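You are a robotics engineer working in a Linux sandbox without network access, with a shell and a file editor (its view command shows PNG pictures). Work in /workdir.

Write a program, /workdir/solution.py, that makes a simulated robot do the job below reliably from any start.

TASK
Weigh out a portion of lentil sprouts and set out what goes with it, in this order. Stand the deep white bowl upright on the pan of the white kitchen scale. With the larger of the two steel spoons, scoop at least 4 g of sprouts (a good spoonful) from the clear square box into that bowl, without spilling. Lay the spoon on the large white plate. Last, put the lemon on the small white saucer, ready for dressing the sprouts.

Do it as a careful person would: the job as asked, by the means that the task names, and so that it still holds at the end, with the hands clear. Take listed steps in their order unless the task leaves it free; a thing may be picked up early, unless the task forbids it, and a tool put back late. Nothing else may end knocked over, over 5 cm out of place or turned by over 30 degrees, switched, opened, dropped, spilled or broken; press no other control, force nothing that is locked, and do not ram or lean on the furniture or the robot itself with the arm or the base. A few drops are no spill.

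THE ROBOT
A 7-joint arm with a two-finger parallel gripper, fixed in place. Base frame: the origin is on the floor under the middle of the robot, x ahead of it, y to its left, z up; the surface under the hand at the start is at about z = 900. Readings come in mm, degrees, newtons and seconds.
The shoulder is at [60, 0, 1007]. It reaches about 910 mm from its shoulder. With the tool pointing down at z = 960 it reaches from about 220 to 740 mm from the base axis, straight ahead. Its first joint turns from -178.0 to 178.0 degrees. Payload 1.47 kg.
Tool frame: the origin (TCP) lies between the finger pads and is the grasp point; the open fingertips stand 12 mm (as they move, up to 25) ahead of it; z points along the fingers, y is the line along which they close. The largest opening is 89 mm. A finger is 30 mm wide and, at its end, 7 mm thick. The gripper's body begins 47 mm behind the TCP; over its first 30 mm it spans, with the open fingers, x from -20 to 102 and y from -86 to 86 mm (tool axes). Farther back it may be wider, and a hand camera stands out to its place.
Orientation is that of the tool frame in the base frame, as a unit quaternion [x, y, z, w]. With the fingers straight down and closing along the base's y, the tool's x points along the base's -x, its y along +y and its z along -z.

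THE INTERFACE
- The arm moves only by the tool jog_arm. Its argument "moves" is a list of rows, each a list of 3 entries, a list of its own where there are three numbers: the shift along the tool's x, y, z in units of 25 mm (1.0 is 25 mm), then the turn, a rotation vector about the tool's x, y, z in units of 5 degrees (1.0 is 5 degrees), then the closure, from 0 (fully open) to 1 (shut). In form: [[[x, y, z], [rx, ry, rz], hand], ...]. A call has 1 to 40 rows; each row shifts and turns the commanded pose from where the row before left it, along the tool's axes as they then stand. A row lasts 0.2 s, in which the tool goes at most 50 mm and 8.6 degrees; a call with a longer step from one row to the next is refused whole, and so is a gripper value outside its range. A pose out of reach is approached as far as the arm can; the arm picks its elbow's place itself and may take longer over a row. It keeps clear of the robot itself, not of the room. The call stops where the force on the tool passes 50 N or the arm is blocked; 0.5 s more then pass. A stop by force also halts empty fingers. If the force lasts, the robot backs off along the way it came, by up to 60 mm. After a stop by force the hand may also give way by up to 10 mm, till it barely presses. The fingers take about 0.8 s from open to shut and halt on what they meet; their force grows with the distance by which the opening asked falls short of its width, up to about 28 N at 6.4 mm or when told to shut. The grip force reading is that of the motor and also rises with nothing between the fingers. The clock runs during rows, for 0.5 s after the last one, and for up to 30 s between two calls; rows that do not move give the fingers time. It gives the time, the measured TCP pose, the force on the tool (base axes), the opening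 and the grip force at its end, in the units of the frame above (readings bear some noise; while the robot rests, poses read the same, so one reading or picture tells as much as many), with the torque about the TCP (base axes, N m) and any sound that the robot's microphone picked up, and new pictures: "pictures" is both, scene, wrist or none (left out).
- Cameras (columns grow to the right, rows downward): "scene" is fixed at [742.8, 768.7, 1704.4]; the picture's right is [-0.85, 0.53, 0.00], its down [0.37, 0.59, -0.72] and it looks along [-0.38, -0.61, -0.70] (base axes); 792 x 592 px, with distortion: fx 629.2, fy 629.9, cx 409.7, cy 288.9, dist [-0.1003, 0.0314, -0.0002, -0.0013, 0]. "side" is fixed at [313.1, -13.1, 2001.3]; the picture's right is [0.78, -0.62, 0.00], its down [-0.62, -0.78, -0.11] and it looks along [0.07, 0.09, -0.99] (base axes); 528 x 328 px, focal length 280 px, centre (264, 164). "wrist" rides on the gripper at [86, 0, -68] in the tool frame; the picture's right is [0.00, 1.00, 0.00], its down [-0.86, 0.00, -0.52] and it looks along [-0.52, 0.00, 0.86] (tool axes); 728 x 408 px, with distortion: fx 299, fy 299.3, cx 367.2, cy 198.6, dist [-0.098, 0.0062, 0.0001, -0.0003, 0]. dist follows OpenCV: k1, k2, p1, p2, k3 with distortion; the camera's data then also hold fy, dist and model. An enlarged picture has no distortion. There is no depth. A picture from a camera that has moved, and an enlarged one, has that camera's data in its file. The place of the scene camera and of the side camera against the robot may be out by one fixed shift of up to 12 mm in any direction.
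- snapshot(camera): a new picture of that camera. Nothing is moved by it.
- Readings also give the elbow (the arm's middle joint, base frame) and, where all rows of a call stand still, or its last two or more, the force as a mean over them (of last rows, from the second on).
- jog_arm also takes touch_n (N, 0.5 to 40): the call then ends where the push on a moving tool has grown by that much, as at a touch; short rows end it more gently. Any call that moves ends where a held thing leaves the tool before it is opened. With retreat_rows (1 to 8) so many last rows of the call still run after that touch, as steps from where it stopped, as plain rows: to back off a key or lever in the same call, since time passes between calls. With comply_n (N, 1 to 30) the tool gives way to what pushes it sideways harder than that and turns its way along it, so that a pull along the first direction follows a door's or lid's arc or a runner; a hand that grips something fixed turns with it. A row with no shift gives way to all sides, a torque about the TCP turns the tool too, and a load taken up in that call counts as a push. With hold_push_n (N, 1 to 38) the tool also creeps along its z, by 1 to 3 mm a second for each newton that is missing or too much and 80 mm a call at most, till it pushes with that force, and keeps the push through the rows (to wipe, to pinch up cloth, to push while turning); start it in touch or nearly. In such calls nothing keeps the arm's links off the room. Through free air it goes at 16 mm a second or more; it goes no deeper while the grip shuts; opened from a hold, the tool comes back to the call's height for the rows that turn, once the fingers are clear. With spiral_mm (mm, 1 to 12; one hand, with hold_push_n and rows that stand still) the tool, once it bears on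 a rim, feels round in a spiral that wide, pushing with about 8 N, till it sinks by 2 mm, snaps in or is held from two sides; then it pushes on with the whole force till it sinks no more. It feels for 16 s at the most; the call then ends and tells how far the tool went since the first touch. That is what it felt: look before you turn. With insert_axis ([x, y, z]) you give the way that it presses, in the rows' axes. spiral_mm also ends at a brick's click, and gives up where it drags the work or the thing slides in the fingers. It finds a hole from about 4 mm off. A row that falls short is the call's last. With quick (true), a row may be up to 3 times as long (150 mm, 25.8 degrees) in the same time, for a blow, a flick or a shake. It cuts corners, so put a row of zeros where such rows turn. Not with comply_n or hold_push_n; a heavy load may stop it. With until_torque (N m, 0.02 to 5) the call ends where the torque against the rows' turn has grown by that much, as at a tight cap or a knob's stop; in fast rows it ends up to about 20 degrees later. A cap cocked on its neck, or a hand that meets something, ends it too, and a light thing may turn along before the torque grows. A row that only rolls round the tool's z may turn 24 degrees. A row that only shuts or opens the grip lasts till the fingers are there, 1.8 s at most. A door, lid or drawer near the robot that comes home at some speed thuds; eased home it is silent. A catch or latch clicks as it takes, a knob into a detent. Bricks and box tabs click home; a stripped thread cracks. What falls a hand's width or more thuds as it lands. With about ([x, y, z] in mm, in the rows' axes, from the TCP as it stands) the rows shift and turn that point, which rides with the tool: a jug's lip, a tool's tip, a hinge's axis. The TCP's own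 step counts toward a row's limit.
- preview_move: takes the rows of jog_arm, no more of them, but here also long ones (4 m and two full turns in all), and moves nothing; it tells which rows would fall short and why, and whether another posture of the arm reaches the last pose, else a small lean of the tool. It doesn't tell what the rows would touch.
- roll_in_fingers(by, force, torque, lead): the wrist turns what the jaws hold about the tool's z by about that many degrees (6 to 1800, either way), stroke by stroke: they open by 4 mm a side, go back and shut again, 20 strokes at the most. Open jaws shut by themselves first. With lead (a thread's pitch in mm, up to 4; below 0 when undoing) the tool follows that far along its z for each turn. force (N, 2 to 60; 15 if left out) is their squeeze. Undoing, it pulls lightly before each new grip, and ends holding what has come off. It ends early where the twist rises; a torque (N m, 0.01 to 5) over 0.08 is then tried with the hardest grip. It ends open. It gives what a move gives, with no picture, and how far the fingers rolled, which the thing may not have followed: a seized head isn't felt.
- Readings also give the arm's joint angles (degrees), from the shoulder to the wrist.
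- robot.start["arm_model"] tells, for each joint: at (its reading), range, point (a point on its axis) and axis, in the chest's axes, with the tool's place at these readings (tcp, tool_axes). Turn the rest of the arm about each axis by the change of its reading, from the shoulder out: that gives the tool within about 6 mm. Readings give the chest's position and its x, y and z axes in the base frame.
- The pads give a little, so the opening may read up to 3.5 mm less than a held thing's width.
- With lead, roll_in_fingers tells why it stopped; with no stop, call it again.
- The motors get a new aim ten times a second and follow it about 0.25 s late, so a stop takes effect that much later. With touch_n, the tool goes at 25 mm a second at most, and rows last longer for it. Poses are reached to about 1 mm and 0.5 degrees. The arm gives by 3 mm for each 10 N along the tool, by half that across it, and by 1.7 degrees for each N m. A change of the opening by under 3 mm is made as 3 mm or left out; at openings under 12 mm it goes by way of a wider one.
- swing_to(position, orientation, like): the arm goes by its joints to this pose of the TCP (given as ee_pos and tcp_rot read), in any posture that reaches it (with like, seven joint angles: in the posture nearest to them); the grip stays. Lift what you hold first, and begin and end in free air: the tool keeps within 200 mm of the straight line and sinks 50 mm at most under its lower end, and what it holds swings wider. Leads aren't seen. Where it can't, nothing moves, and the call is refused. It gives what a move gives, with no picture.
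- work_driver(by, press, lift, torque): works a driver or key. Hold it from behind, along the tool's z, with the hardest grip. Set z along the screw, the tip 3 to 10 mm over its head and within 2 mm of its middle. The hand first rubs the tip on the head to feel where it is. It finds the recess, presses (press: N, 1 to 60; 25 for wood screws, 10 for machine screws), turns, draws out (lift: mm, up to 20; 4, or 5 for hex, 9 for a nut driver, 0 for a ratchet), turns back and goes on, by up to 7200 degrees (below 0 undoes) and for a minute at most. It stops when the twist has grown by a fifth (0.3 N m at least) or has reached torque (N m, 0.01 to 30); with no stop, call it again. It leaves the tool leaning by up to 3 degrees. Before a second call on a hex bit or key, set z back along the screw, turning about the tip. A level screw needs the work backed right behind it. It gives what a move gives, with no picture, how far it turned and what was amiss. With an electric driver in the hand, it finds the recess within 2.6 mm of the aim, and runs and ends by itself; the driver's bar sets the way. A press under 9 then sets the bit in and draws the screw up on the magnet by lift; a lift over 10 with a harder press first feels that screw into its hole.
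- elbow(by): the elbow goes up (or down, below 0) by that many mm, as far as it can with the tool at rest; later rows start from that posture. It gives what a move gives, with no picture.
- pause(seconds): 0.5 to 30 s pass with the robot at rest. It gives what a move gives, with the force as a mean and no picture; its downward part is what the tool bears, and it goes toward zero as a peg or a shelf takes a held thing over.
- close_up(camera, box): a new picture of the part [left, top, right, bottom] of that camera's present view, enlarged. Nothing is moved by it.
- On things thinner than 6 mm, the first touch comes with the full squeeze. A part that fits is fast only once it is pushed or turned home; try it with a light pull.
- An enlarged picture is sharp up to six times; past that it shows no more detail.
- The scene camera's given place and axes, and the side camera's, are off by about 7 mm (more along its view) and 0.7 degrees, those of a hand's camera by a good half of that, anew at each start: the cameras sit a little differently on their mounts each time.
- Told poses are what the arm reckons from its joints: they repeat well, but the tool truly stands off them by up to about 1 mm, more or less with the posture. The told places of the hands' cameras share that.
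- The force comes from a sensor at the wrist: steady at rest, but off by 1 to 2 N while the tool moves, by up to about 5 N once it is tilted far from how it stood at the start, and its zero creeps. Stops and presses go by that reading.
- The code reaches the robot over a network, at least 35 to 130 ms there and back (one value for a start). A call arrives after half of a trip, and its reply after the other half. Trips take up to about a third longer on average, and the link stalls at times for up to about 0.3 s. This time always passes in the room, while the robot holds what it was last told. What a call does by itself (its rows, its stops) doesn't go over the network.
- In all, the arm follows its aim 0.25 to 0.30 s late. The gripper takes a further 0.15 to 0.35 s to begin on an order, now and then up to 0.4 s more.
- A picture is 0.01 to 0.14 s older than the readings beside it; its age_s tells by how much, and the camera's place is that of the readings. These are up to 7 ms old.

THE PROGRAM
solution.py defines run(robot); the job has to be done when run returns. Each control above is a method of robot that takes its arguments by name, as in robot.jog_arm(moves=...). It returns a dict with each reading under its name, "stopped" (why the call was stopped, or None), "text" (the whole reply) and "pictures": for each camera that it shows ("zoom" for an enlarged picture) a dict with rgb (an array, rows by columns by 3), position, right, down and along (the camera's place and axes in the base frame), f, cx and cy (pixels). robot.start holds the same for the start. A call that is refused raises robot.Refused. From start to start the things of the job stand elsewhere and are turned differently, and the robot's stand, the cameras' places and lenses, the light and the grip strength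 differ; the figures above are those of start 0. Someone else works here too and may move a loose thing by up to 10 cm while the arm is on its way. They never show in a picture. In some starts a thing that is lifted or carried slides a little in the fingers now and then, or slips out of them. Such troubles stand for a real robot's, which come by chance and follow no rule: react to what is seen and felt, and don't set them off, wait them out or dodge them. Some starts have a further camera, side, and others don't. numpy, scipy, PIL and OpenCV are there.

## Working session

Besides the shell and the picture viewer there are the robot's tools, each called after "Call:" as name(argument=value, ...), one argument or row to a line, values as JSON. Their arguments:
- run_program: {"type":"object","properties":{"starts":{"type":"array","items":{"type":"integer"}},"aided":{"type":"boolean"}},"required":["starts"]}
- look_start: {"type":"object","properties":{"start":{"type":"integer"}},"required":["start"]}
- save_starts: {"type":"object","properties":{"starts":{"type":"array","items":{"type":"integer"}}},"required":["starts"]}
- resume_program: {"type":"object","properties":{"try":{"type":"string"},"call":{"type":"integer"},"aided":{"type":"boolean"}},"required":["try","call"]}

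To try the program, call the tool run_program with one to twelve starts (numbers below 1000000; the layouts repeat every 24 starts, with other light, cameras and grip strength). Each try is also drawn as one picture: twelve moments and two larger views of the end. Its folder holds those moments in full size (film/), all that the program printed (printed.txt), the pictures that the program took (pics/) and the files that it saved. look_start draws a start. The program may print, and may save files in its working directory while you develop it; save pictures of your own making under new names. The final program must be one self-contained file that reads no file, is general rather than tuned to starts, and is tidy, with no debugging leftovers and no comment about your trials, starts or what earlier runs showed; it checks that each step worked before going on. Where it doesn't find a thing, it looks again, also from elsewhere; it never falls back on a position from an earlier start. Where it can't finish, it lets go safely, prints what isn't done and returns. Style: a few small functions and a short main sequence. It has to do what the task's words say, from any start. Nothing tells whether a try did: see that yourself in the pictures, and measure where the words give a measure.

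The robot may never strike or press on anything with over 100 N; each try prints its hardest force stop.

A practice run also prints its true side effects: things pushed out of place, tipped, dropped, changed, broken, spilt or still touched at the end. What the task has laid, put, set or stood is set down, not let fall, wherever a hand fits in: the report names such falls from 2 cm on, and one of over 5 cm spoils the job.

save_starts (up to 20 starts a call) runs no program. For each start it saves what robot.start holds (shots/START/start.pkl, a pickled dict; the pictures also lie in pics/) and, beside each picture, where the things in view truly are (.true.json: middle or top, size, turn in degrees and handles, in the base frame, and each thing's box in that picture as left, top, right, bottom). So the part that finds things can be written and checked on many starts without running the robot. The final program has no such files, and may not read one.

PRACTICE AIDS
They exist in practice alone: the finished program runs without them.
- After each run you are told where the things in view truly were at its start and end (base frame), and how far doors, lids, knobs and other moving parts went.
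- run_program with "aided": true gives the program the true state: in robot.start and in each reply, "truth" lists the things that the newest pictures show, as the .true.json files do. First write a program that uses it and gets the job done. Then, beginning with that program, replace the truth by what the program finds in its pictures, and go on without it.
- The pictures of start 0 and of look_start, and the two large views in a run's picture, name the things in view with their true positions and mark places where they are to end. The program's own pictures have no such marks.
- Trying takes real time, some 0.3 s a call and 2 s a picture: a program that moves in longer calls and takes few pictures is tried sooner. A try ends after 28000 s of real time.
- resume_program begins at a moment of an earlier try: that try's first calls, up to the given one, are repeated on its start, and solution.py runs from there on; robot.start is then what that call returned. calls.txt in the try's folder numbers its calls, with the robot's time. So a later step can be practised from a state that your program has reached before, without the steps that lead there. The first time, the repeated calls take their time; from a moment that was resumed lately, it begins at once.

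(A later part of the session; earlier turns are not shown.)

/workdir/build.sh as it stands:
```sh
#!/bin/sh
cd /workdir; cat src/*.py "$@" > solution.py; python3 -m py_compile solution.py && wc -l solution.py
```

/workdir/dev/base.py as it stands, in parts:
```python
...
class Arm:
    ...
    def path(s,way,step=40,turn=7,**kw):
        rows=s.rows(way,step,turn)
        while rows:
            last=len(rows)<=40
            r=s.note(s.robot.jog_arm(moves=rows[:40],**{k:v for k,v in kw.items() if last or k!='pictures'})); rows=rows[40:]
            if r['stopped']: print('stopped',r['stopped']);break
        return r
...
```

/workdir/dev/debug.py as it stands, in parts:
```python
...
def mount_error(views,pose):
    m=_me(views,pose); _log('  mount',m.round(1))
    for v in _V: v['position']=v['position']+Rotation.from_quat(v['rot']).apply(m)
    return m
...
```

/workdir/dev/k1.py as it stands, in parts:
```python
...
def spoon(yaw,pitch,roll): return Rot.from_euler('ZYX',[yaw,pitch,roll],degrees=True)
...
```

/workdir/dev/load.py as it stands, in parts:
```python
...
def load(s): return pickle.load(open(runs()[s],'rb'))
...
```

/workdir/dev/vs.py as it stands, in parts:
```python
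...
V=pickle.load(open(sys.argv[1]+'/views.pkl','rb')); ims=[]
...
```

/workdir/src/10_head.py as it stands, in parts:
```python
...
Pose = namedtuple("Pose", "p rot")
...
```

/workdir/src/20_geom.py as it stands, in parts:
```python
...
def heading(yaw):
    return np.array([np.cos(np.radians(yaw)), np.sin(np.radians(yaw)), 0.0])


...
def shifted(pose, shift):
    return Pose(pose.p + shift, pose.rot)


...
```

```bash
cd /workdir && cat dev/load.py dev/st.py dev/t6.py dev/vs.py; ./build.sh dev/debug.py; cat > dev/t7.py <<'E'
import sys,glob,pickle,numpy as np
sys.path.insert(0,'/workdir')
ns={}
exec(''.join(open(f).read() for f in sorted(glob.glob('/workdir/src/*.py'))),ns)
globals().update(ns)
for d in sorted(sum([glob.glob(f'/workdir/runs/{r}_*') for r in sys.argv[1:]],[])):
    try: V=pickle.load(open(d+'/views.pkl','rb'))
    except Exception: continue
    old=[l for l in open(d+'/log.txt') if 'mount' in l]
    vs=V[:8]
    v=vs[-1]
    m=mount_error(vs,Pose(v['tcp'],Rotation.from_quat(v['rot'])))
    print(d[-11:],old[:1],m.round(1))
E
python3 dev/t7.py 021 018
```

```text
import pickle,glob,numpy as np,cv2,sys
sys.path.insert(0,'/workdir/dev')
from mont import mont
def runs():
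    out={}
    for f in sorted(glob.glob('/workdir/runs/01[0-9]_start*/data.pkl')):
        out[int(f.split('start')[1].split('/')[0])]=f
    return out
def load(s): return pickle.load(open(runs()[s],'rb'))
def lib(*parts):
    src=''.join(open(f).read() for f in sorted(glob.glob('/workdir/src/*.py')) if not parts or f.split('/')[-1][:2] in parts)
    ns={}; exec(compile(src,'lib','exec'),ns); return ns
def prep(L,p):
    if 'free' not in p: p['free']=L['unhidden'](p,L['Pose'](np.array(p['tcp']),L['Rotation'].from_quat(p['rot'])),p['width'])
    p['cues']=L['colour_cues'](p['rgb'],p['free'])
    return p
def cen(t): return np.array(t.get('centre',t.get('top')))
def truths(D):
    T=dict(D['truth0']); T.update(D['survey'][-1]['truth']); return T

NAMES={'bowl':'cereal bowl','saucer':'saucer','plate':'side plate','scale':'kitchen scale','box':'sprout box','lemon':'lemon','spoon':'spoon'}
import glob,re,collections,sys,numpy as np
D=collections.defaultdict(list); H=collections.defaultdict(list)
for f in sorted(sum([glob.glob('runs/%s*/log.txt'%a) for a in sys.argv[1:]],[])):
    s=f.split('/')[1]
    for l in open(f):
        m=re.match(r'  see (.*) r(\d+) v\d+ ([-\d.]+) .* err \[(.*)\]',l)
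        if m: D[m[1]].append((float(m[3]),np.linalg.norm([float(x) for x in m[4].split()]),s[9:],m[2]))
        m=re.match(r'  in hand (\w+) off \[(.*)\] tilt (\d+)',l)
        if m: H[m[1]].append((np.linalg.norm([float(x) for x in m[2].split()]).round(),s[9:],m[2]))
        if 'no way' in l or 'Traceback' in l or ('MOVED' in l and not re.search(r'-> \[[^\]]*(952|92[123]|932)\.0\]',l)): print(s,l[:130].rstrip())
for k in sorted(D): 
    A=sorted(D[k]); print(k,len(A),'low',[(a[0],round(a[1]),a[2],a[3]) for a in A[:2]],'maxerr',sorted((round(a[1]),a[2]) for a in A)[-2:])
for k in H: print(k,[(float(a),b,c) for a,b,c in sorted(H[k])[-3:]])
import sys; sys.path.insert(0,'dev')
from load import *
L=lib(); globals().update(L)
for d in sorted(sum([glob.glob('runs/%s*'%a) for a in sys.argv[1:]],[])):
    V=pickle.load(open(d+'/views.pkl','rb'))
    for i,v in enumerate(V[:-1]):
        if v['held'] is None and V[i+1]['held']=='spoon':
            t=v['truth']['spoon']; R=Rotation.from_quat(v['rot']); y=R.apply([0,1,0])
            v['cues']=colour_cues(v['rgb'],v['free']); f=locate('spoon',[v],np.array(t['centre']),20)
            print(d[5:],'true lat %.1f'%((t['centre']-v['tcp'])@y),'seen lat %.1f'%((f.p-v['tcp'])@y),'dyaw %.1f'%wrap(f.yaw-bearing(R.apply([1,0,0]),(0,0))),'lying tilt',t['tilt'],'held tilt',V[i+1]['truth']['spoon']['tilt'],'w',V[i+1]['width'])
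import sys; sys.path.insert(0,'dev')
from load import *
V=pickle.load(open(sys.argv[1]+'/views.pkl','rb')); ims=[]
for i in map(int,sys.argv[4:]):
    im=V[i]['rgb'][:,:,::-1].copy()
    cs,_=cv2.findContours(V[i]['free'],cv2.RETR_LIST,cv2.CHAIN_APPROX_SIMPLE); cv2.drawContours(im,cs,-1,(0,0,255),1)
    cv2.putText(im,'%d t%.0f'%(i,V[i]['t']),(5,25),0,0.8,(0,0,255),2); ims.append(im)
mont(ims,int(sys.argv[2]),'dev/m.png',float(sys.argv[3]))
902 solution.py
018_start62 ['  mount [-5.7  2.8  4.3]\n'] [-0. -0. -0.]
018_start64 ['  mount [0.5 2.1 0.4]\n'] [-0.  0.  0.]
018_start65 ['  mount [-2.6 -2.4 -3.3]\n'] [-0.  0. -0.]
018_start73 ['  mount [0. 0. 0.]\n'] [-3.8  0.5  5.5]
018_start74 ['  mount [ 1.6  7.1 -4. ]\n'] [ 0.  0. -0.]
018_start75 ['  mount [0. 0. 0.]\n'] [-2.8 -0.2 -0.8]
018_start76 ['  mount [-2.7 -1.5  5.4]\n'] [-0.  0. -0.]
018_start77 ['  mount [3.2 2.4 0.2]\n'] [-0.  0.  0.]
018_start78 ['  mount [-1.2 -0.9  1.8]\n'] [ 0. -0. -0.]
018_start79 ['  mount [-3.2 -0.1  1.5]\n'] [-0.  0.  0.]
018_start80 ['  mount [-1.4  1.6  7.9]\n'] [-0.  0.  0.]
018_start81 ['  mount [-1.   0.7 -4. ]\n'] [-0. -0.  0.]
021_start79 ['  mount [-2.9 -0.1  1.6]\n'] [0. 0. 0.]
021_start82 ['  mount [ 7.6 -0.7  3.6]\n'] [-0. -0.  0.]
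021_start83 ['  mount [-5.3  3.   4.2]\n'] [ 0. -0. -0.]
021_start84 ['  mount [-5.1 -2.2 10. ]\n'] [-0. -0. -0.]
021_start85 ['  mount [ 2.2  4.6 -1.5]\n'] [-0. -0.  0.]
021_start86 ['  mount [-6.3  1.1  2.6]\n'] [ 0. -0.  0.]
021_start87 ['  mount [0. 0. 0.]\n'] [ 2.6 -1.8  7.5]
021_start88 ['  mount [ 0.4 -3.1  4.3]\n'] [ 0.  0. -0.]
021_start89 ['  mount [3.2 2.  1.4]\n'] [0. 0. 0.]
021_start90 ['  mount [-2.4 -1.9  2.5]\n'] [0. 0. 0.]
021_start91 ['  mount [-4.5 -2.5  8.6]\n'] [ 0.  0. -0.]
021_start92 ['  mount [0. 0. 0.]\n'] [ 2.3  0.6 -2.9]
```

Call:
run_program(
  starts=[76,84,91,92],
  aided=true,
)

```text
start 76: the program ran to its end; ended at 200 s after 143 calls; force stops 0; side effects: none; picture: runs/022_start76/film.png
truly, at the start (base frame, mm): cereal bowl middle [419.0, 184.0, 934.0], turned 136.0 degrees; kitchen scale pan top [583.0, 397.0, 918.0], turned -45.0 degrees; spoon middle [194.0, 371.0, 909.0], turned -148.0 degrees; sprout box middle [367.0, 509.0, 933.0], turned -45.0 degrees; side plate middle [22.0, 537.0, 910.0], turned 138.0 degrees; lemon middle [330.0, 320.0, 928.0], turned -120.0 degrees; saucer middle [197.0, 684.0, 909.0], turned -149.0 degrees; kitchen scale tare button middle [549.0, 284.0, 919.0], slid to -0.0 (shut 0.0, open 2.0)
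truly, at the end (base frame, mm): cereal bowl middle [584.0, 399.0, 952.0], turned 68.0 degrees; kitchen scale pan top [583.0, 397.0, 918.0], turned -45.0 degrees; spoon middle [25.0, 537.0, 922.0], turned 94.0 degrees; sprout box middle [367.0, 509.0, 933.0], turned -45.0 degrees; side plate middle [22.0, 537.0, 910.0], turned 138.0 degrees; lemon middle [198.0, 684.0, 932.0], turned -98.0 degrees; saucer middle [197.0, 684.0, 909.0], turned -149.0 degrees; bottle cap middle [205.0, 903.0, 1086.0], turned -25.0 degrees; oil bottle middle [205.0, 903.0, 996.0], turned -25.0 degrees; box lid middle [509.0, 792.0, 905.0], turned -45.0 degrees
truly, parts that move: kitchen scale tare button slides from 0 (shut) to 2 (open) mm: -0 at the start, -0 to -0 on the way, -0 at the end; kettle switch turns from 0 (shut) to 14 (open) degrees: 0 at the start, 0 to 0 on the way, 0 at the end; dial turns from 0 (shut) to 355 (open) degrees: 0 at the start, 0 to 0 on the way, 0 at the end; kettle lid turns from 0 (shut) to 82 (open) degrees: -0 at the start, -0 to -0 on the way, -0 at the end; left bowl cupboard door turns from 0 (shut) to 108 (open) degrees: 0 at the start, 0 to 0 on the way, 0 at the end
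8 g of sprouts in the bowl
Done.

start 84: the program ran to its end; ended at 197 s after 143 calls; force stops 0; side effects: none; picture: runs/022_start84/film.png
truly, at the start (base frame, mm): cereal bowl middle [432.0, 258.0, 934.0], turned 66.0 degrees; kitchen scale pan top [619.0, 432.0, 918.0], turned -45.0 degrees; spoon middle [223.0, 410.0, 909.0], turned 68.0 degrees; sprout box middle [403.0, 544.0, 933.0], turned -45.0 degrees; side plate middle [114.0, 572.0, 910.0], turned 124.0 degrees; lemon middle [336.0, 358.0, 928.0], turned -133.0 degrees; saucer middle [274.0, 759.0, 909.0], turned 74.0 degrees; kitchen scale tare button middle [584.0, 320.0, 919.0], slid to -0.0 (shut 0.0, open 2.0); kitchen scale middle [606.0, 419.0, 909.0], turned -45.0 degrees
truly, at the end (base frame, mm): cereal bowl middle [620.0, 434.0, 952.0], turned -11.0 degrees; kitchen scale pan top [619.0, 432.0, 918.0], turned -45.0 degrees; spoon middle [116.0, 572.0, 922.0], turned 86.0 degrees; sprout box middle [403.0, 544.0, 933.0], turned -45.0 degrees; side plate middle [114.0, 572.0, 910.0], turned 124.0 degrees; lemon middle [276.0, 762.0, 932.0], turned -106.0 degrees; saucer middle [274.0, 759.0, 909.0], turned 74.0 degrees; bottle cap middle [241.0, 938.0, 1086.0], turned -25.0 degrees; oil bottle middle [241.0, 938.0, 996.0], turned -25.0 degrees; box lid middle [544.0, 827.0, 905.0], turned -45.0 degrees
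truly, parts that move: kitchen scale tare button slides from 0 (shut) to 2 (open) mm: -0 at the start, -0 to -0 on the way, -0 at the end; kettle switch turns from 0 (shut) to 14 (open) degrees: 0 at the start, 0 to 0 on the way, 0 at the end; dial turns from 0 (shut) to 355 (open) degrees: 0 at the start, 0 to 0 on the way, 0 at the end; kettle lid turns from 0 (shut) to 82 (open) degrees: -0 at the start, -0 to -0 on the way, -0 at the end; left bowl cupboard door turns from 0 (shut) to 108 (open) degrees: 0 at the start, 0 to 0 on the way, 0 at the end
7 g of sprouts in the bowl
Done.

start 91: the program ran to its end; ended at 203 s after 154 calls; force stops 0; side effects: none; picture: runs/022_start91/film.png
truly, at the start (base frame, mm): cereal bowl middle [386.0, 204.0, 934.0], turned 58.0 degrees; kitchen scale pan top [583.0, 397.0, 918.0], turned -45.0 degrees; spoon middle [181.0, 375.0, 909.0], turned 18.0 degrees; sprout box middle [367.0, 509.0, 933.0], turned -45.0 degrees; side plate middle [10.0, 544.0, 910.0], turned 150.0 degrees; lemon middle [225.0, 271.0, 928.0], turned -137.0 degrees; saucer middle [215.0, 686.0, 909.0], turned -134.0 degrees; kitchen scale tare button middle [549.0, 284.0, 919.0], slid to -0.0 (shut 0.0, open 2.0); kitchen scale middle [570.0, 384.0, 909.0], turned -45.0 degrees
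truly, at the end (base frame, mm): cereal bowl middle [585.0, 400.0, 952.0], turned -23.0 degrees; kitchen scale pan top [583.0, 397.0, 918.0], turned -45.0 degrees; spoon middle [11.0, 543.0, 922.0], turned 95.0 degrees; sprout box middle [367.0, 509.0, 933.0], turned -45.0 degrees; side plate middle [10.0, 545.0, 910.0], turned 150.0 degrees; lemon middle [216.0, 684.0, 932.0], turned -95.0 degrees; saucer middle [215.0, 686.0, 909.0], turned -134.0 degrees; bottle cap middle [205.0, 903.0, 1086.0], turned -25.0 degrees; oil bottle middle [205.0, 903.0, 996.0], turned -25.0 degrees; box lid middle [509.0, 792.0, 905.0], turned -45.0 degrees
truly, parts that move: kitchen scale tare button slides from 0 (shut) to 2 (open) mm: -0 at the start, -0 to -0 on the way, -0 at the end; kettle switch turns from 0 (shut) to 14 (open) degrees: 0 at the start, 0 to 0 on the way, 0 at the end; dial turns from 0 (shut) to 355 (open) degrees: 0 at the start, 0 to 0 on the way, 0 at the end; kettle lid turns from 0 (shut) to 82 (open) degrees: -0 at the start, -0 to -0 on the way, -0 at the end; left bowl cupboard door turns from 0 (shut) to 108 (open) degrees: 0 at the start, 0 to 0 on the way, 0 at the end
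7 g of sprouts in the bowl
Done.

start 92: the program ran to its end; ended at 188 s after 143 calls; force stops 0; side effects: none; picture: runs/022_start92/film.png
truly, at the start (base frame, mm): cereal bowl middle [445.0, -178.0, 934.0], turned -89.0 degrees; kitchen scale pan top [693.0, -132.0, 918.0], turned -90.0 degrees; spoon middle [382.0, 130.0, 909.0], turned 13.0 degrees; sprout box middle [620.0, 100.0, 933.0], turned -90.0 degrees; side plate middle [395.0, 458.0, 910.0], turned -22.0 degrees; lemon middle [388.0, 3.0, 928.0], turned 7.0 degrees; saucer middle [705.0, 323.0, 909.0], turned 157.0 degrees; kitchen scale tare button middle [589.0, -187.0, 919.0], slid to -0.0 (shut 0.0, open 2.0); kitchen scale middle [675.0, -132.0, 909.0], turned -90.0 degrees
truly, at the end (base frame, mm): cereal bowl middle [700.0, -131.0, 952.0], turned -158.0 degrees; kitchen scale pan top [693.0, -132.0, 918.0], turned -90.0 degrees; spoon middle [398.0, 460.0, 922.0], turned 53.0 degrees; sprout box middle [620.0, 100.0, 933.0], turned -90.0 degrees; side plate middle [395.0, 458.0, 910.0], turned -22.0 degrees; lemon middle [701.0, 321.0, 932.0], turned 23.0 degrees; saucer middle [705.0, 323.0, 909.0], turned 157.0 degrees; bottle cap middle [784.0, 493.0, 1086.0], turned -70.0 degrees; oil bottle middle [784.0, 493.0, 996.0], turned -70.0 degrees; box lid middle [920.0, 200.0, 905.0], turned -90.0 degrees; kitchen scale middle [675.0, -132.0, 909.0], turned -90.0 degrees
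truly, parts that move: kitchen scale tare button slides from 0 (shut) to 2 (open) mm: -0 at the start, -0 to -0 on the way, -0 at the end; kettle switch turns from 0 (shut) to 14 (open) degrees: 0 at the start, 0 to 0 on the way, 0 at the end; dial turns from 0 (shut) to 355 (open) degrees: 0 at the start, 0 to 0 on the way, 0 at the end; kettle lid turns from 0 (shut) to 82 (open) degrees: -0 at the start, -0 to -0 on the way, -0 at the end; left bowl cupboard door turns from 0 (shut) to 108 (open) degrees: 0 at the start, 0 to 0 on the way, 0 at the end; top counter drawer slides from 0 (shut) to 475 (open) mm: 0 at the start, 0 to 0 on the way, 0 at the end; cupboard lamp switch rocker turns from -7 (shut) to 7 (open) degrees: -7 at the start, -7 to -7 on the way, -7 at the end
7 g of sprouts in the bowl
Done.
```

```bash
cd /workdir; python3 dev/st.py 022; grep -h "in hand spoon" runs/022_*/log.txt; cat runs/022_start76/printed.txt
```

```text
022_start91   MOVED cereal bowl [386.0, 204.0, 934.0] 58.0 -> [388.0, 283.0, 934.0] 60.0 tilt 0
bowl 15 low [(0.1, 62, '91', '30'), (0.56, 7, '84', '30')] maxerr [(9, '76'), (62, '91')]
bowl on scale 12 low [(0.56, 2, '76', '130'), (0.58, 6, '91', '130')] maxerr [(6, '91'), (6, '92')]
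box 12 low [(0.53, 4, '76', '30'), (0.53, 6, '76', '680')] maxerr [(6, '76'), (6, '92')]
lemon 16 low [(0.8, 3, '91', '680'), (0.81, 6, '76', '130')] maxerr [(7, '92'), (10, '92')]
plate 12 low [(0.71, 3, '76', '30'), (0.72, 3, '76', '130')] maxerr [(4, '84'), (4, '92')]
saucer 12 low [(0.7, 4, '91', '130'), (0.71, 4, '76', '130')] maxerr [(5, '92'), (6, '76')]
scale 12 low [(0.71, 4, '84', '680'), (0.74, 5, '76', '680')] maxerr [(4, '92'), (5, '76')]
spoon 12 low [(0.64, 5, '76', '680'), (0.68, 3, '92', '680')] maxerr [(4, '84'), (5, '76')]
spoon on plate 4 low [(0.62, 8, '84', '130'), (0.66, 4, '92', '130')] maxerr [(7, '76'), (8, '84')]
bowl [(3.0, '84', '3. 0. 1.'), (3.0, '91', '3. 0. 0.'), (4.0, '92', '3. 1. 2.')]
spoon [(3.0, '84', ' 3.  1. -1.'), (3.0, '84', ' 3. -0.  0.'), (3.0, '84', ' 3. -0. -0.')]
lemon [(5.0, '76', '5. 1. 0.'), (7.0, '92', '-7.  0. -1.'), (8.0, '92', '-8.  0. -1.')]
  in hand spoon off [ 2.  0. -1.] tilt 1 w 7.3
  in hand spoon off [ 2.  1. -1.] tilt 38 w 7.3
  in hand spoon off [ 1.  0. -1.] tilt 5 w 7.3
  in hand spoon off [ 2.  1. -0.] tilt 8 w 7.3
  in hand spoon off [ 1.  1. -1.] tilt 10 w 7.3
  in hand spoon off [ 2.  1. -2.] tilt 11 w 7.3
  in hand spoon off [ 1.  1. -1.] tilt 11 w 7.3
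  in hand spoon off [ 3.  0. -0.] tilt 12 w 7.3
  in hand spoon off [2. 1. 0.] tilt 40 w 7.3
  in hand spoon off [ 3. -0. -0.] tilt 11 w 7.3
  in hand spoon off [ 3.  1. -1.] tilt 11 w 7.3
  in hand spoon off [2. 0. 0.] tilt 11 w 7.3
  in hand spoon off [ 3. -0.  0.] tilt 12 w 7.3
  in hand spoon off [ 3.  0. -1.] tilt 12 w 7.3
  in hand spoon off [1. 1. 0.] tilt 5 w 6.8
  in hand spoon off [ 1.  1. -1.] tilt 39 w 6.8
  in hand spoon off [1. 1. 0.] tilt 6 w 6.8
  in hand spoon off [1. 1. 1.] tilt 5 w 6.8
  in hand spoon off [1. 1. 0.] tilt 5 w 6.8
  in hand spoon off [ 1.  1. -0.] tilt 6 w 6.8
  in hand spoon off [2. 0. 1.] tilt 6 w 6.8
  in hand spoon off [-0. -0. -0.] tilt 1 w 6.8
  in hand spoon off [-0.  1. -0.] tilt 38 w 6.8
  in hand spoon off [-0. -0. -0.] tilt 4 w 6.8
  in hand spoon off [-1.  0. -0.] tilt 1 w 6.8
  in hand spoon off [-0.  0. -1.] tilt 3 w 6.8
  in hand spoon off [-0. -0. -1.] tilt 3 w 6.8
  in hand spoon off [-1.  0. -0.] tilt 3 w 6.8
8 g of sprouts in the bowl
Done.
```

View /workdir/runs/022_start76/film.png

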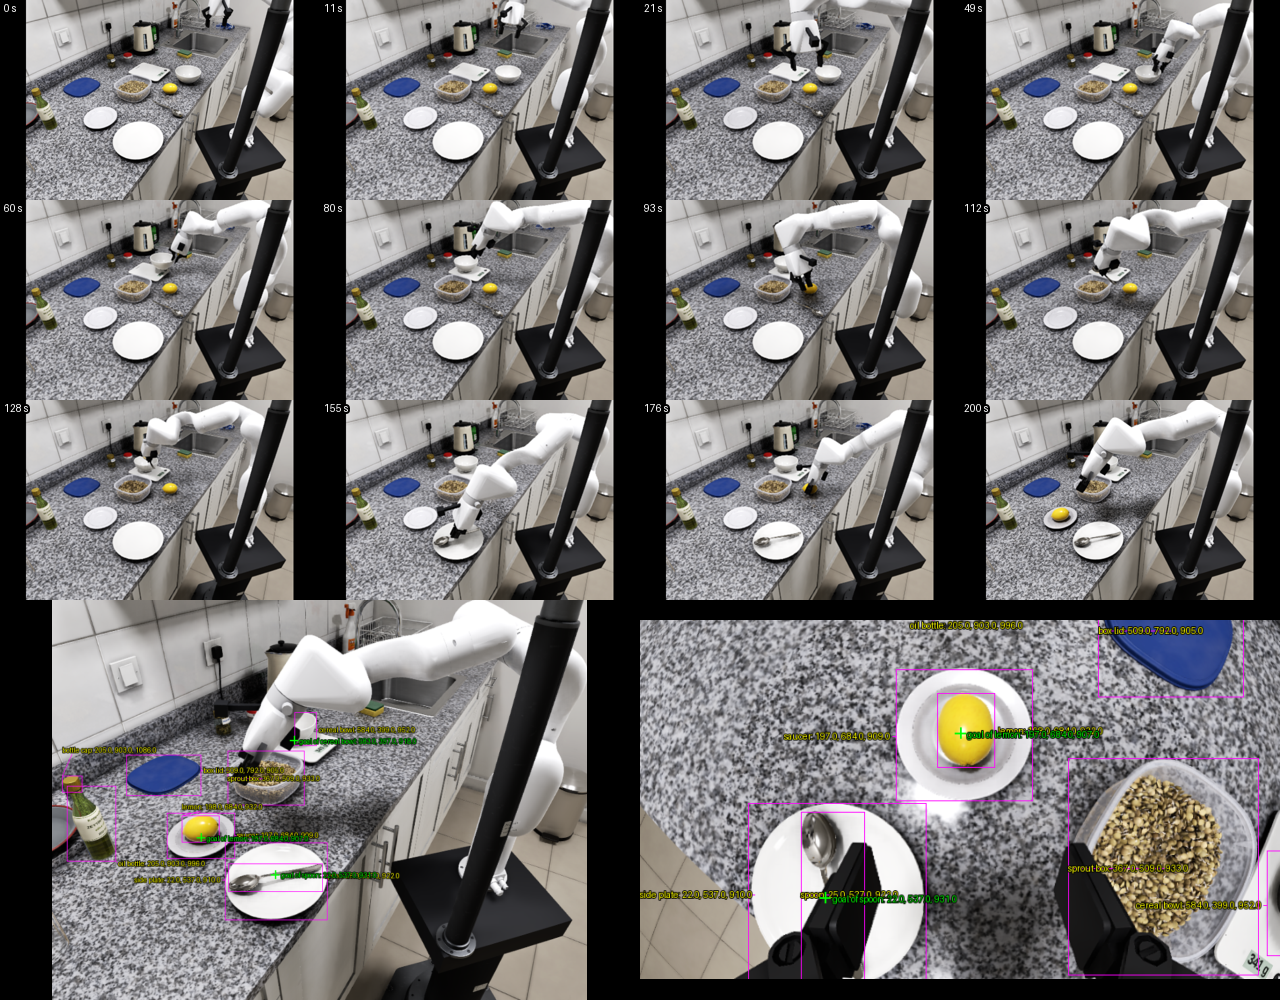

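```bash
cd /workdir && python3 - <<'E'
import json,glob,collections
C=collections.defaultdict(list)
for f in sorted(glob.glob('shots/*/pics/*.true.json')):
    d=json.load(open(f))
    T=d if isinstance(d,list) else d.get('things',d)
    for t in T:
        C[t['name']].append((f.split('/')[1],t.get('centre'),t.get('size')))
for k,v in C.items(): print(k,len(v),v[0])
E
```

```text
cereal bowl 117 ('0', [369.0, -221.0, 934.0], [150.0, 148.0, 68.0])
kitchen scale pan 117 ('0', None, [146.0, 140.0])
spoon 117 ('0', [370.0, 30.0, 909.0], [189.0, 39.0, 18.0])
sprout box 117 ('0', [570.0, 50.0, 933.0], [176.0, 176.0, 66.0])
side plate 117 ('0', [391.0, 477.0, 910.0], [200.0, 197.0, 20.0])
lemon 117 ('0', [406.0, -50.0, 928.0], [84.0, 58.0, 57.0])
saucer 117 ('0', [557.0, 246.0, 909.0], [150.0, 150.0, 19.0])
kitchen scale tare button 69 ('0', [539.0, -237.0, 919.0], None)
kitchen scale 51 ('0', [625.0, -182.0, 909.0], [170.0, 220.0, 18.0])
sponge 15 ('0', [550.0, -545.0, 916.0], None)
kettle switch 6 ('39', [748.0, -304.0, 938.0], None)
kettle lid 3 ('39', [858.0, -308.0, 1115.0], None)
kettle 3 ('39', [843.0, -332.0, 1014.0], [219.0, 156.0, 196.0])
dial 3 ('39', [850.0, -100.0, 948.0], None)
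```

```bash
cd /workdir && python3 - <<'E'
import pickle,cv2,numpy as np
ims=[]
for s in (0,22):
    st=pickle.load(open(f'shots/{s}/start.pkl','rb'))
    ims.append(st['pictures']['scene']['rgb'][:,:,::-1])
cv2.imwrite('dev/m.png',np.hstack(ims))
E
```

```text
(no output)
```

View /workdir/dev/m.png

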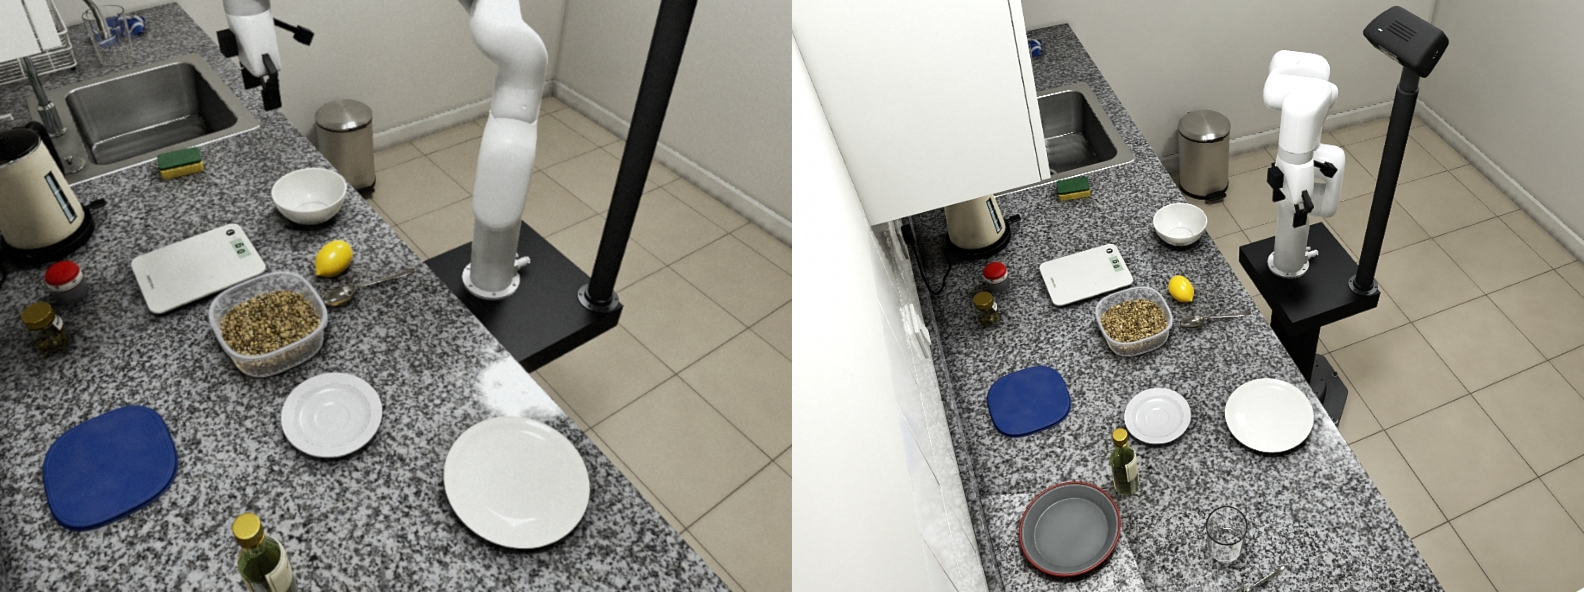

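```bash
cd /workdir && cat > dev/offgrip.py <<'E'
_sg=spoon_grips
_OFF=[5.0]
def spoon_grips(spoon):
    return [shifted(g,_OFF[0]*heading(spoon.yaw+90)) for g in _sg(spoon)]
_run3=run
def run(robot):
    _OFF[0]=6.0 if int(robot.start['pictures']['scene']['position'][0])%2 else -6.0
    print('offset',_OFF[0])
    _run3(robot)
STEPS=STEPS[:4]
E
./build.sh dev/debug.py dev/offgrip.py
```

```text
912 solution.py
```

Call:
run_program(
  starts=[76,84,90,94,95,96],
  aided=true,
)

```text
start 76: the program ran to its end; ended at 160 s after 117 calls; force stops 0; side effects: none; picture: runs/023_start76/film.png
truly, at the start (base frame, mm): cereal bowl middle [419.0, 184.0, 934.0], turned 136.0 degrees; kitchen scale pan top [583.0, 397.0, 918.0], turned -45.0 degrees; spoon middle [194.0, 371.0, 909.0], turned -148.0 degrees; sprout box middle [367.0, 509.0, 933.0], turned -45.0 degrees; side plate middle [22.0, 537.0, 910.0], turned 138.0 degrees; lemon middle [330.0, 320.0, 928.0], turned -120.0 degrees; saucer middle [197.0, 684.0, 909.0], turned -149.0 degrees; kitchen scale tare button middle [549.0, 284.0, 919.0], slid to -0.0 (shut 0.0, open 2.0)
truly, at the end (base frame, mm): cereal bowl middle [584.0, 398.0, 952.0], turned 67.0 degrees; kitchen scale pan top [583.0, 397.0, 918.0], turned -45.0 degrees; spoon middle [20.0, 537.0, 923.0], turned 90.0 degrees; sprout box middle [367.0, 509.0, 933.0], turned -45.0 degrees; side plate middle [22.0, 537.0, 910.0], turned 138.0 degrees; lemon middle [330.0, 320.0, 928.0], turned -120.0 degrees; saucer middle [197.0, 684.0, 909.0], turned -149.0 degrees
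truly, parts that move: kitchen scale tare button slides from 0 (shut) to 2 (open) mm: -0 at the start, -0 to -0 on the way, -0 at the end; kettle switch turns from 0 (shut) to 14 (open) degrees: 0 at the start, 0 to 0 on the way, 0 at the end; dial turns from 0 (shut) to 355 (open) degrees: 0 at the start, 0 to 0 on the way, 0 at the end; kettle lid turns from 0 (shut) to 82 (open) degrees: -0 at the start, -0 to -0 on the way, -0 at the end; left bowl cupboard door turns from 0 (shut) to 108 (open) degrees: 0 at the start, 0 to 0 on the way, 0 at the end
offset 6.0
7 g of sprouts in the bowl
Done.

start 84: the program ran to its end; ended at 161 s after 117 calls; force stops 0; side effects: none; picture: runs/023_start84/film.png
truly, at the start (base frame, mm): cereal bowl middle [432.0, 258.0, 934.0], turned 66.0 degrees; kitchen scale pan top [619.0, 432.0, 918.0], turned -45.0 degrees; spoon middle [223.0, 410.0, 909.0], turned 68.0 degrees; sprout box middle [403.0, 544.0, 933.0], turned -45.0 degrees; side plate middle [114.0, 572.0, 910.0], turned 124.0 degrees; lemon middle [336.0, 358.0, 928.0], turned -133.0 degrees; saucer middle [274.0, 759.0, 909.0], turned 74.0 degrees; kitchen scale tare button middle [584.0, 320.0, 919.0], slid to -0.0 (shut 0.0, open 2.0); kitchen scale middle [606.0, 419.0, 909.0], turned -45.0 degrees
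truly, at the end (base frame, mm): cereal bowl middle [620.0, 434.0, 952.0], turned -11.0 degrees; kitchen scale pan top [619.0, 432.0, 918.0], turned -45.0 degrees; spoon middle [122.0, 575.0, 923.0], turned 87.0 degrees; sprout box middle [403.0, 544.0, 933.0], turned -45.0 degrees; side plate middle [114.0, 572.0, 910.0], turned 124.0 degrees; lemon middle [336.0, 358.0, 928.0], turned -133.0 degrees; saucer middle [274.0, 759.0, 909.0], turned 74.0 degrees
truly, parts that move: kitchen scale tare button slides from 0 (shut) to 2 (open) mm: -0 at the start, -0 to -0 on the way, -0 at the end; kettle switch turns from 0 (shut) to 14 (open) degrees: 0 at the start, 0 to 0 on the way, 0 at the end; dial turns from 0 (shut) to 355 (open) degrees: 0 at the start, 0 to 0 on the way, 0 at the end; kettle lid turns from 0 (shut) to 82 (open) degrees: -0 at the start, -0 to -0 on the way, -0 at the end; left bowl cupboard door turns from 0 (shut) to 108 (open) degrees: 0 at the start, 0 to 0 on the way, 0 at the end
offset -6.0
8 g of sprouts in the bowl
Done.

start 90: the program ran to its end; ended at 155 s after 117 calls; force stops 0; side effects: none; picture: runs/023_start90/film.png
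truly, at the start (base frame, mm): cereal bowl middle [478.0, 141.0, 934.0], turned 32.0 degrees; kitchen scale pan top [619.0, 361.0, 918.0], turned -45.0 degrees; spoon middle [222.0, 260.0, 909.0], turned 134.0 degrees; sprout box middle [403.0, 474.0, 933.0], turned -45.0 degrees; side plate middle [12.0, 549.0, 910.0], turned -165.0 degrees; lemon middle [381.0, 275.0, 928.0], turned -79.0 degrees; saucer middle [250.0, 658.0, 909.0], turned -60.0 degrees; kitchen scale tare button middle [584.0, 249.0, 919.0], slid to -0.0 (shut 0.0, open 2.0); kitchen scale middle [606.0, 349.0, 909.0], turned -45.0 degrees
truly, at the end (base frame, mm): cereal bowl middle [620.0, 367.0, 952.0], turned -32.0 degrees; kitchen scale pan top [619.0, 361.0, 918.0], turned -45.0 degrees; spoon middle [14.0, 551.0, 922.0], turned 97.0 degrees; sprout box middle [403.0, 474.0, 933.0], turned -45.0 degrees; side plate middle [12.0, 550.0, 910.0], turned -165.0 degrees; lemon middle [381.0, 275.0, 928.0], turned -79.0 degrees; saucer middle [250.0, 658.0, 909.0], turned -60.0 degrees
truly, parts that move: kitchen scale tare button slides from 0 (shut) to 2 (open) mm: -0 at the start, -0 to -0 on the way, -0 at the end; kettle switch turns from 0 (shut) to 14 (open) degrees: 0 at the start, 0 to 0 on the way, 0 at the end; dial turns from 0 (shut) to 355 (open) degrees: 0 at the start, 0 to 0 on the way, 0 at the end; kettle lid turns from 0 (shut) to 82 (open) degrees: -0 at the start, -0 to -0 on the way, -0 at the end; top counter drawer slides from 0 (shut) to 475 (open) mm: 0 at the start, 0 to 0 on the way, 0 at the end
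offset -6.0
7 g of sprouts in the bowl
Done.

start 94: the program ran to its end; ended at 165 s after 119 calls; force stops 0; side effects: none; picture: runs/023_start94/film.png
truly, at the start (base frame, mm): cereal bowl middle [382.0, -75.0, 934.0], turned -178.0 degrees; kitchen scale pan top [693.0, -32.0, 918.0], turned -90.0 degrees; spoon middle [417.0, 246.0, 909.0], turned -8.0 degrees; sprout box middle [620.0, 200.0, 933.0], turned -90.0 degrees; side plate middle [432.0, 565.0, 910.0], turned 19.0 degrees; lemon middle [466.0, 136.0, 928.0], turned -75.0 degrees; saucer middle [663.0, 465.0, 909.0], turned -179.0 degrees
truly, at the end (base frame, mm): cereal bowl middle [697.0, -27.0, 952.0], turned 111.0 degrees; kitchen scale pan top [693.0, -32.0, 918.0], turned -90.0 degrees; spoon middle [431.0, 567.0, 923.0], turned 53.0 degrees; sprout box middle [620.0, 200.0, 933.0], turned -90.0 degrees; side plate middle [432.0, 565.0, 910.0], turned 19.0 degrees; lemon middle [466.0, 136.0, 928.0], turned -75.0 degrees; saucer middle [663.0, 465.0, 909.0], turned -179.0 degrees; bottle cap middle [784.0, 593.0, 1086.0], turned -70.0 degrees; oil bottle middle [784.0, 593.0, 996.0], turned -70.0 degrees
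truly, parts that move: kitchen scale tare button slides from 0 (shut) to 2 (open) mm: -0 at the start, -0 to -0 on the way, -0 at the end; kettle switch turns from 0 (shut) to 14 (open) degrees: 0 at the start, 0 to 0 on the way, 0 at the end; dial turns from 0 (shut) to 355 (open) degrees: 0 at the start, 0 to 0 on the way, 0 at the end; kettle lid turns from 0 (shut) to 82 (open) degrees: -0 at the start, -0 to -0 on the way, -0 at the end; left bowl cupboard door turns from 0 (shut) to 108 (open) degrees: 0 at the start, 0 to 0 on the way, 0 at the end; top counter drawer slides from 0 (shut) to 475 (open) mm: 0 at the start, 0 to 0 on the way, 0 at the end; second counter drawer slides from 0 (shut) to 475 (open) mm: 0 at the start, 0 to 0 on the way, 0 at the end
offset 6.0
6 g of sprouts in the bowl
Done.

start 95: the simulator could not run this start; take another

start 96: the program ran to its end; ended at 311 s after 240 calls; force stops 0; side effects: none; picture: runs/023_start96/film.png
truly, at the start (base frame, mm): cereal bowl middle [369.0, -221.0, 934.0], turned -104.0 degrees; kitchen scale pan top [643.0, -182.0, 918.0], turned -90.0 degrees; spoon middle [370.0, 30.0, 909.0], turned 0.0 degrees; sprout box middle [570.0, 50.0, 933.0], turned -90.0 degrees; side plate middle [391.0, 477.0, 910.0], turned -77.0 degrees; lemon middle [406.0, -50.0, 928.0], turned -163.0 degrees; saucer middle [557.0, 246.0, 909.0], turned -105.0 degrees; kitchen scale tare button middle [539.0, -237.0, 919.0], slid to -0.0 (shut 0.0, open 2.0); kitchen scale middle [625.0, -182.0, 909.0], turned -90.0 degrees; sponge middle [550.0, -545.0, 916.0]
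truly, at the end (base frame, mm): cereal bowl middle [645.0, -182.0, 952.0], turned -166.0 degrees; kitchen scale pan top [643.0, -182.0, 918.0], turned -90.0 degrees; spoon middle [396.0, 477.0, 922.0], turned 58.0 degrees; sprout box middle [570.0, 50.0, 933.0], turned -90.0 degrees; side plate middle [391.0, 477.0, 910.0], turned -77.0 degrees; lemon middle [406.0, -50.0, 928.0], turned -163.0 degrees; saucer middle [557.0, 246.0, 909.0], turned -105.0 degrees; tumbler middle [600.0, 650.0, 946.0], turned -90.0 degrees; bottle cap middle [734.0, 443.0, 1086.0], turned -70.0 degrees; oil bottle middle [734.0, 443.0, 996.0], turned -70.0 degrees
truly, parts that move: kitchen scale tare button slides from 0 (shut) to 2 (open) mm: -0 at the start, -0 to -0 on the way, -0 at the end; kettle switch turns from 0 (shut) to 14 (open) degrees: 0 at the start, 0 to 0 on the way, 0 at the end; dial turns from 0 (shut) to 355 (open) degrees: 0 at the start, 0 to 0 on the way, 0 at the end; kettle lid turns from 0 (shut) to 82 (open) degrees: -0 at the start, -0 to -0 on the way, -0 at the end; top counter drawer slides from 0 (shut) to 475 (open) mm: 0 at the start, 0 to 0 on the way, 0 at the end; mill head turns from 0 (shut) to 360 (open) degrees: 0 at the start, 0 to 0 on the way, 0 at the end; second counter drawer slides from 0 (shut) to 475 (open) mm: 0 at the start, 0 to 0 on the way, 0 at the end
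offset -6.0
4 g of sprouts in the bowl
Setback: the spoon slid in the fingers
Setback: the spoon slid in the fingers
Setback: the spoon slipped out of the fingers
11 g of sprouts in the bowl
Done.
```

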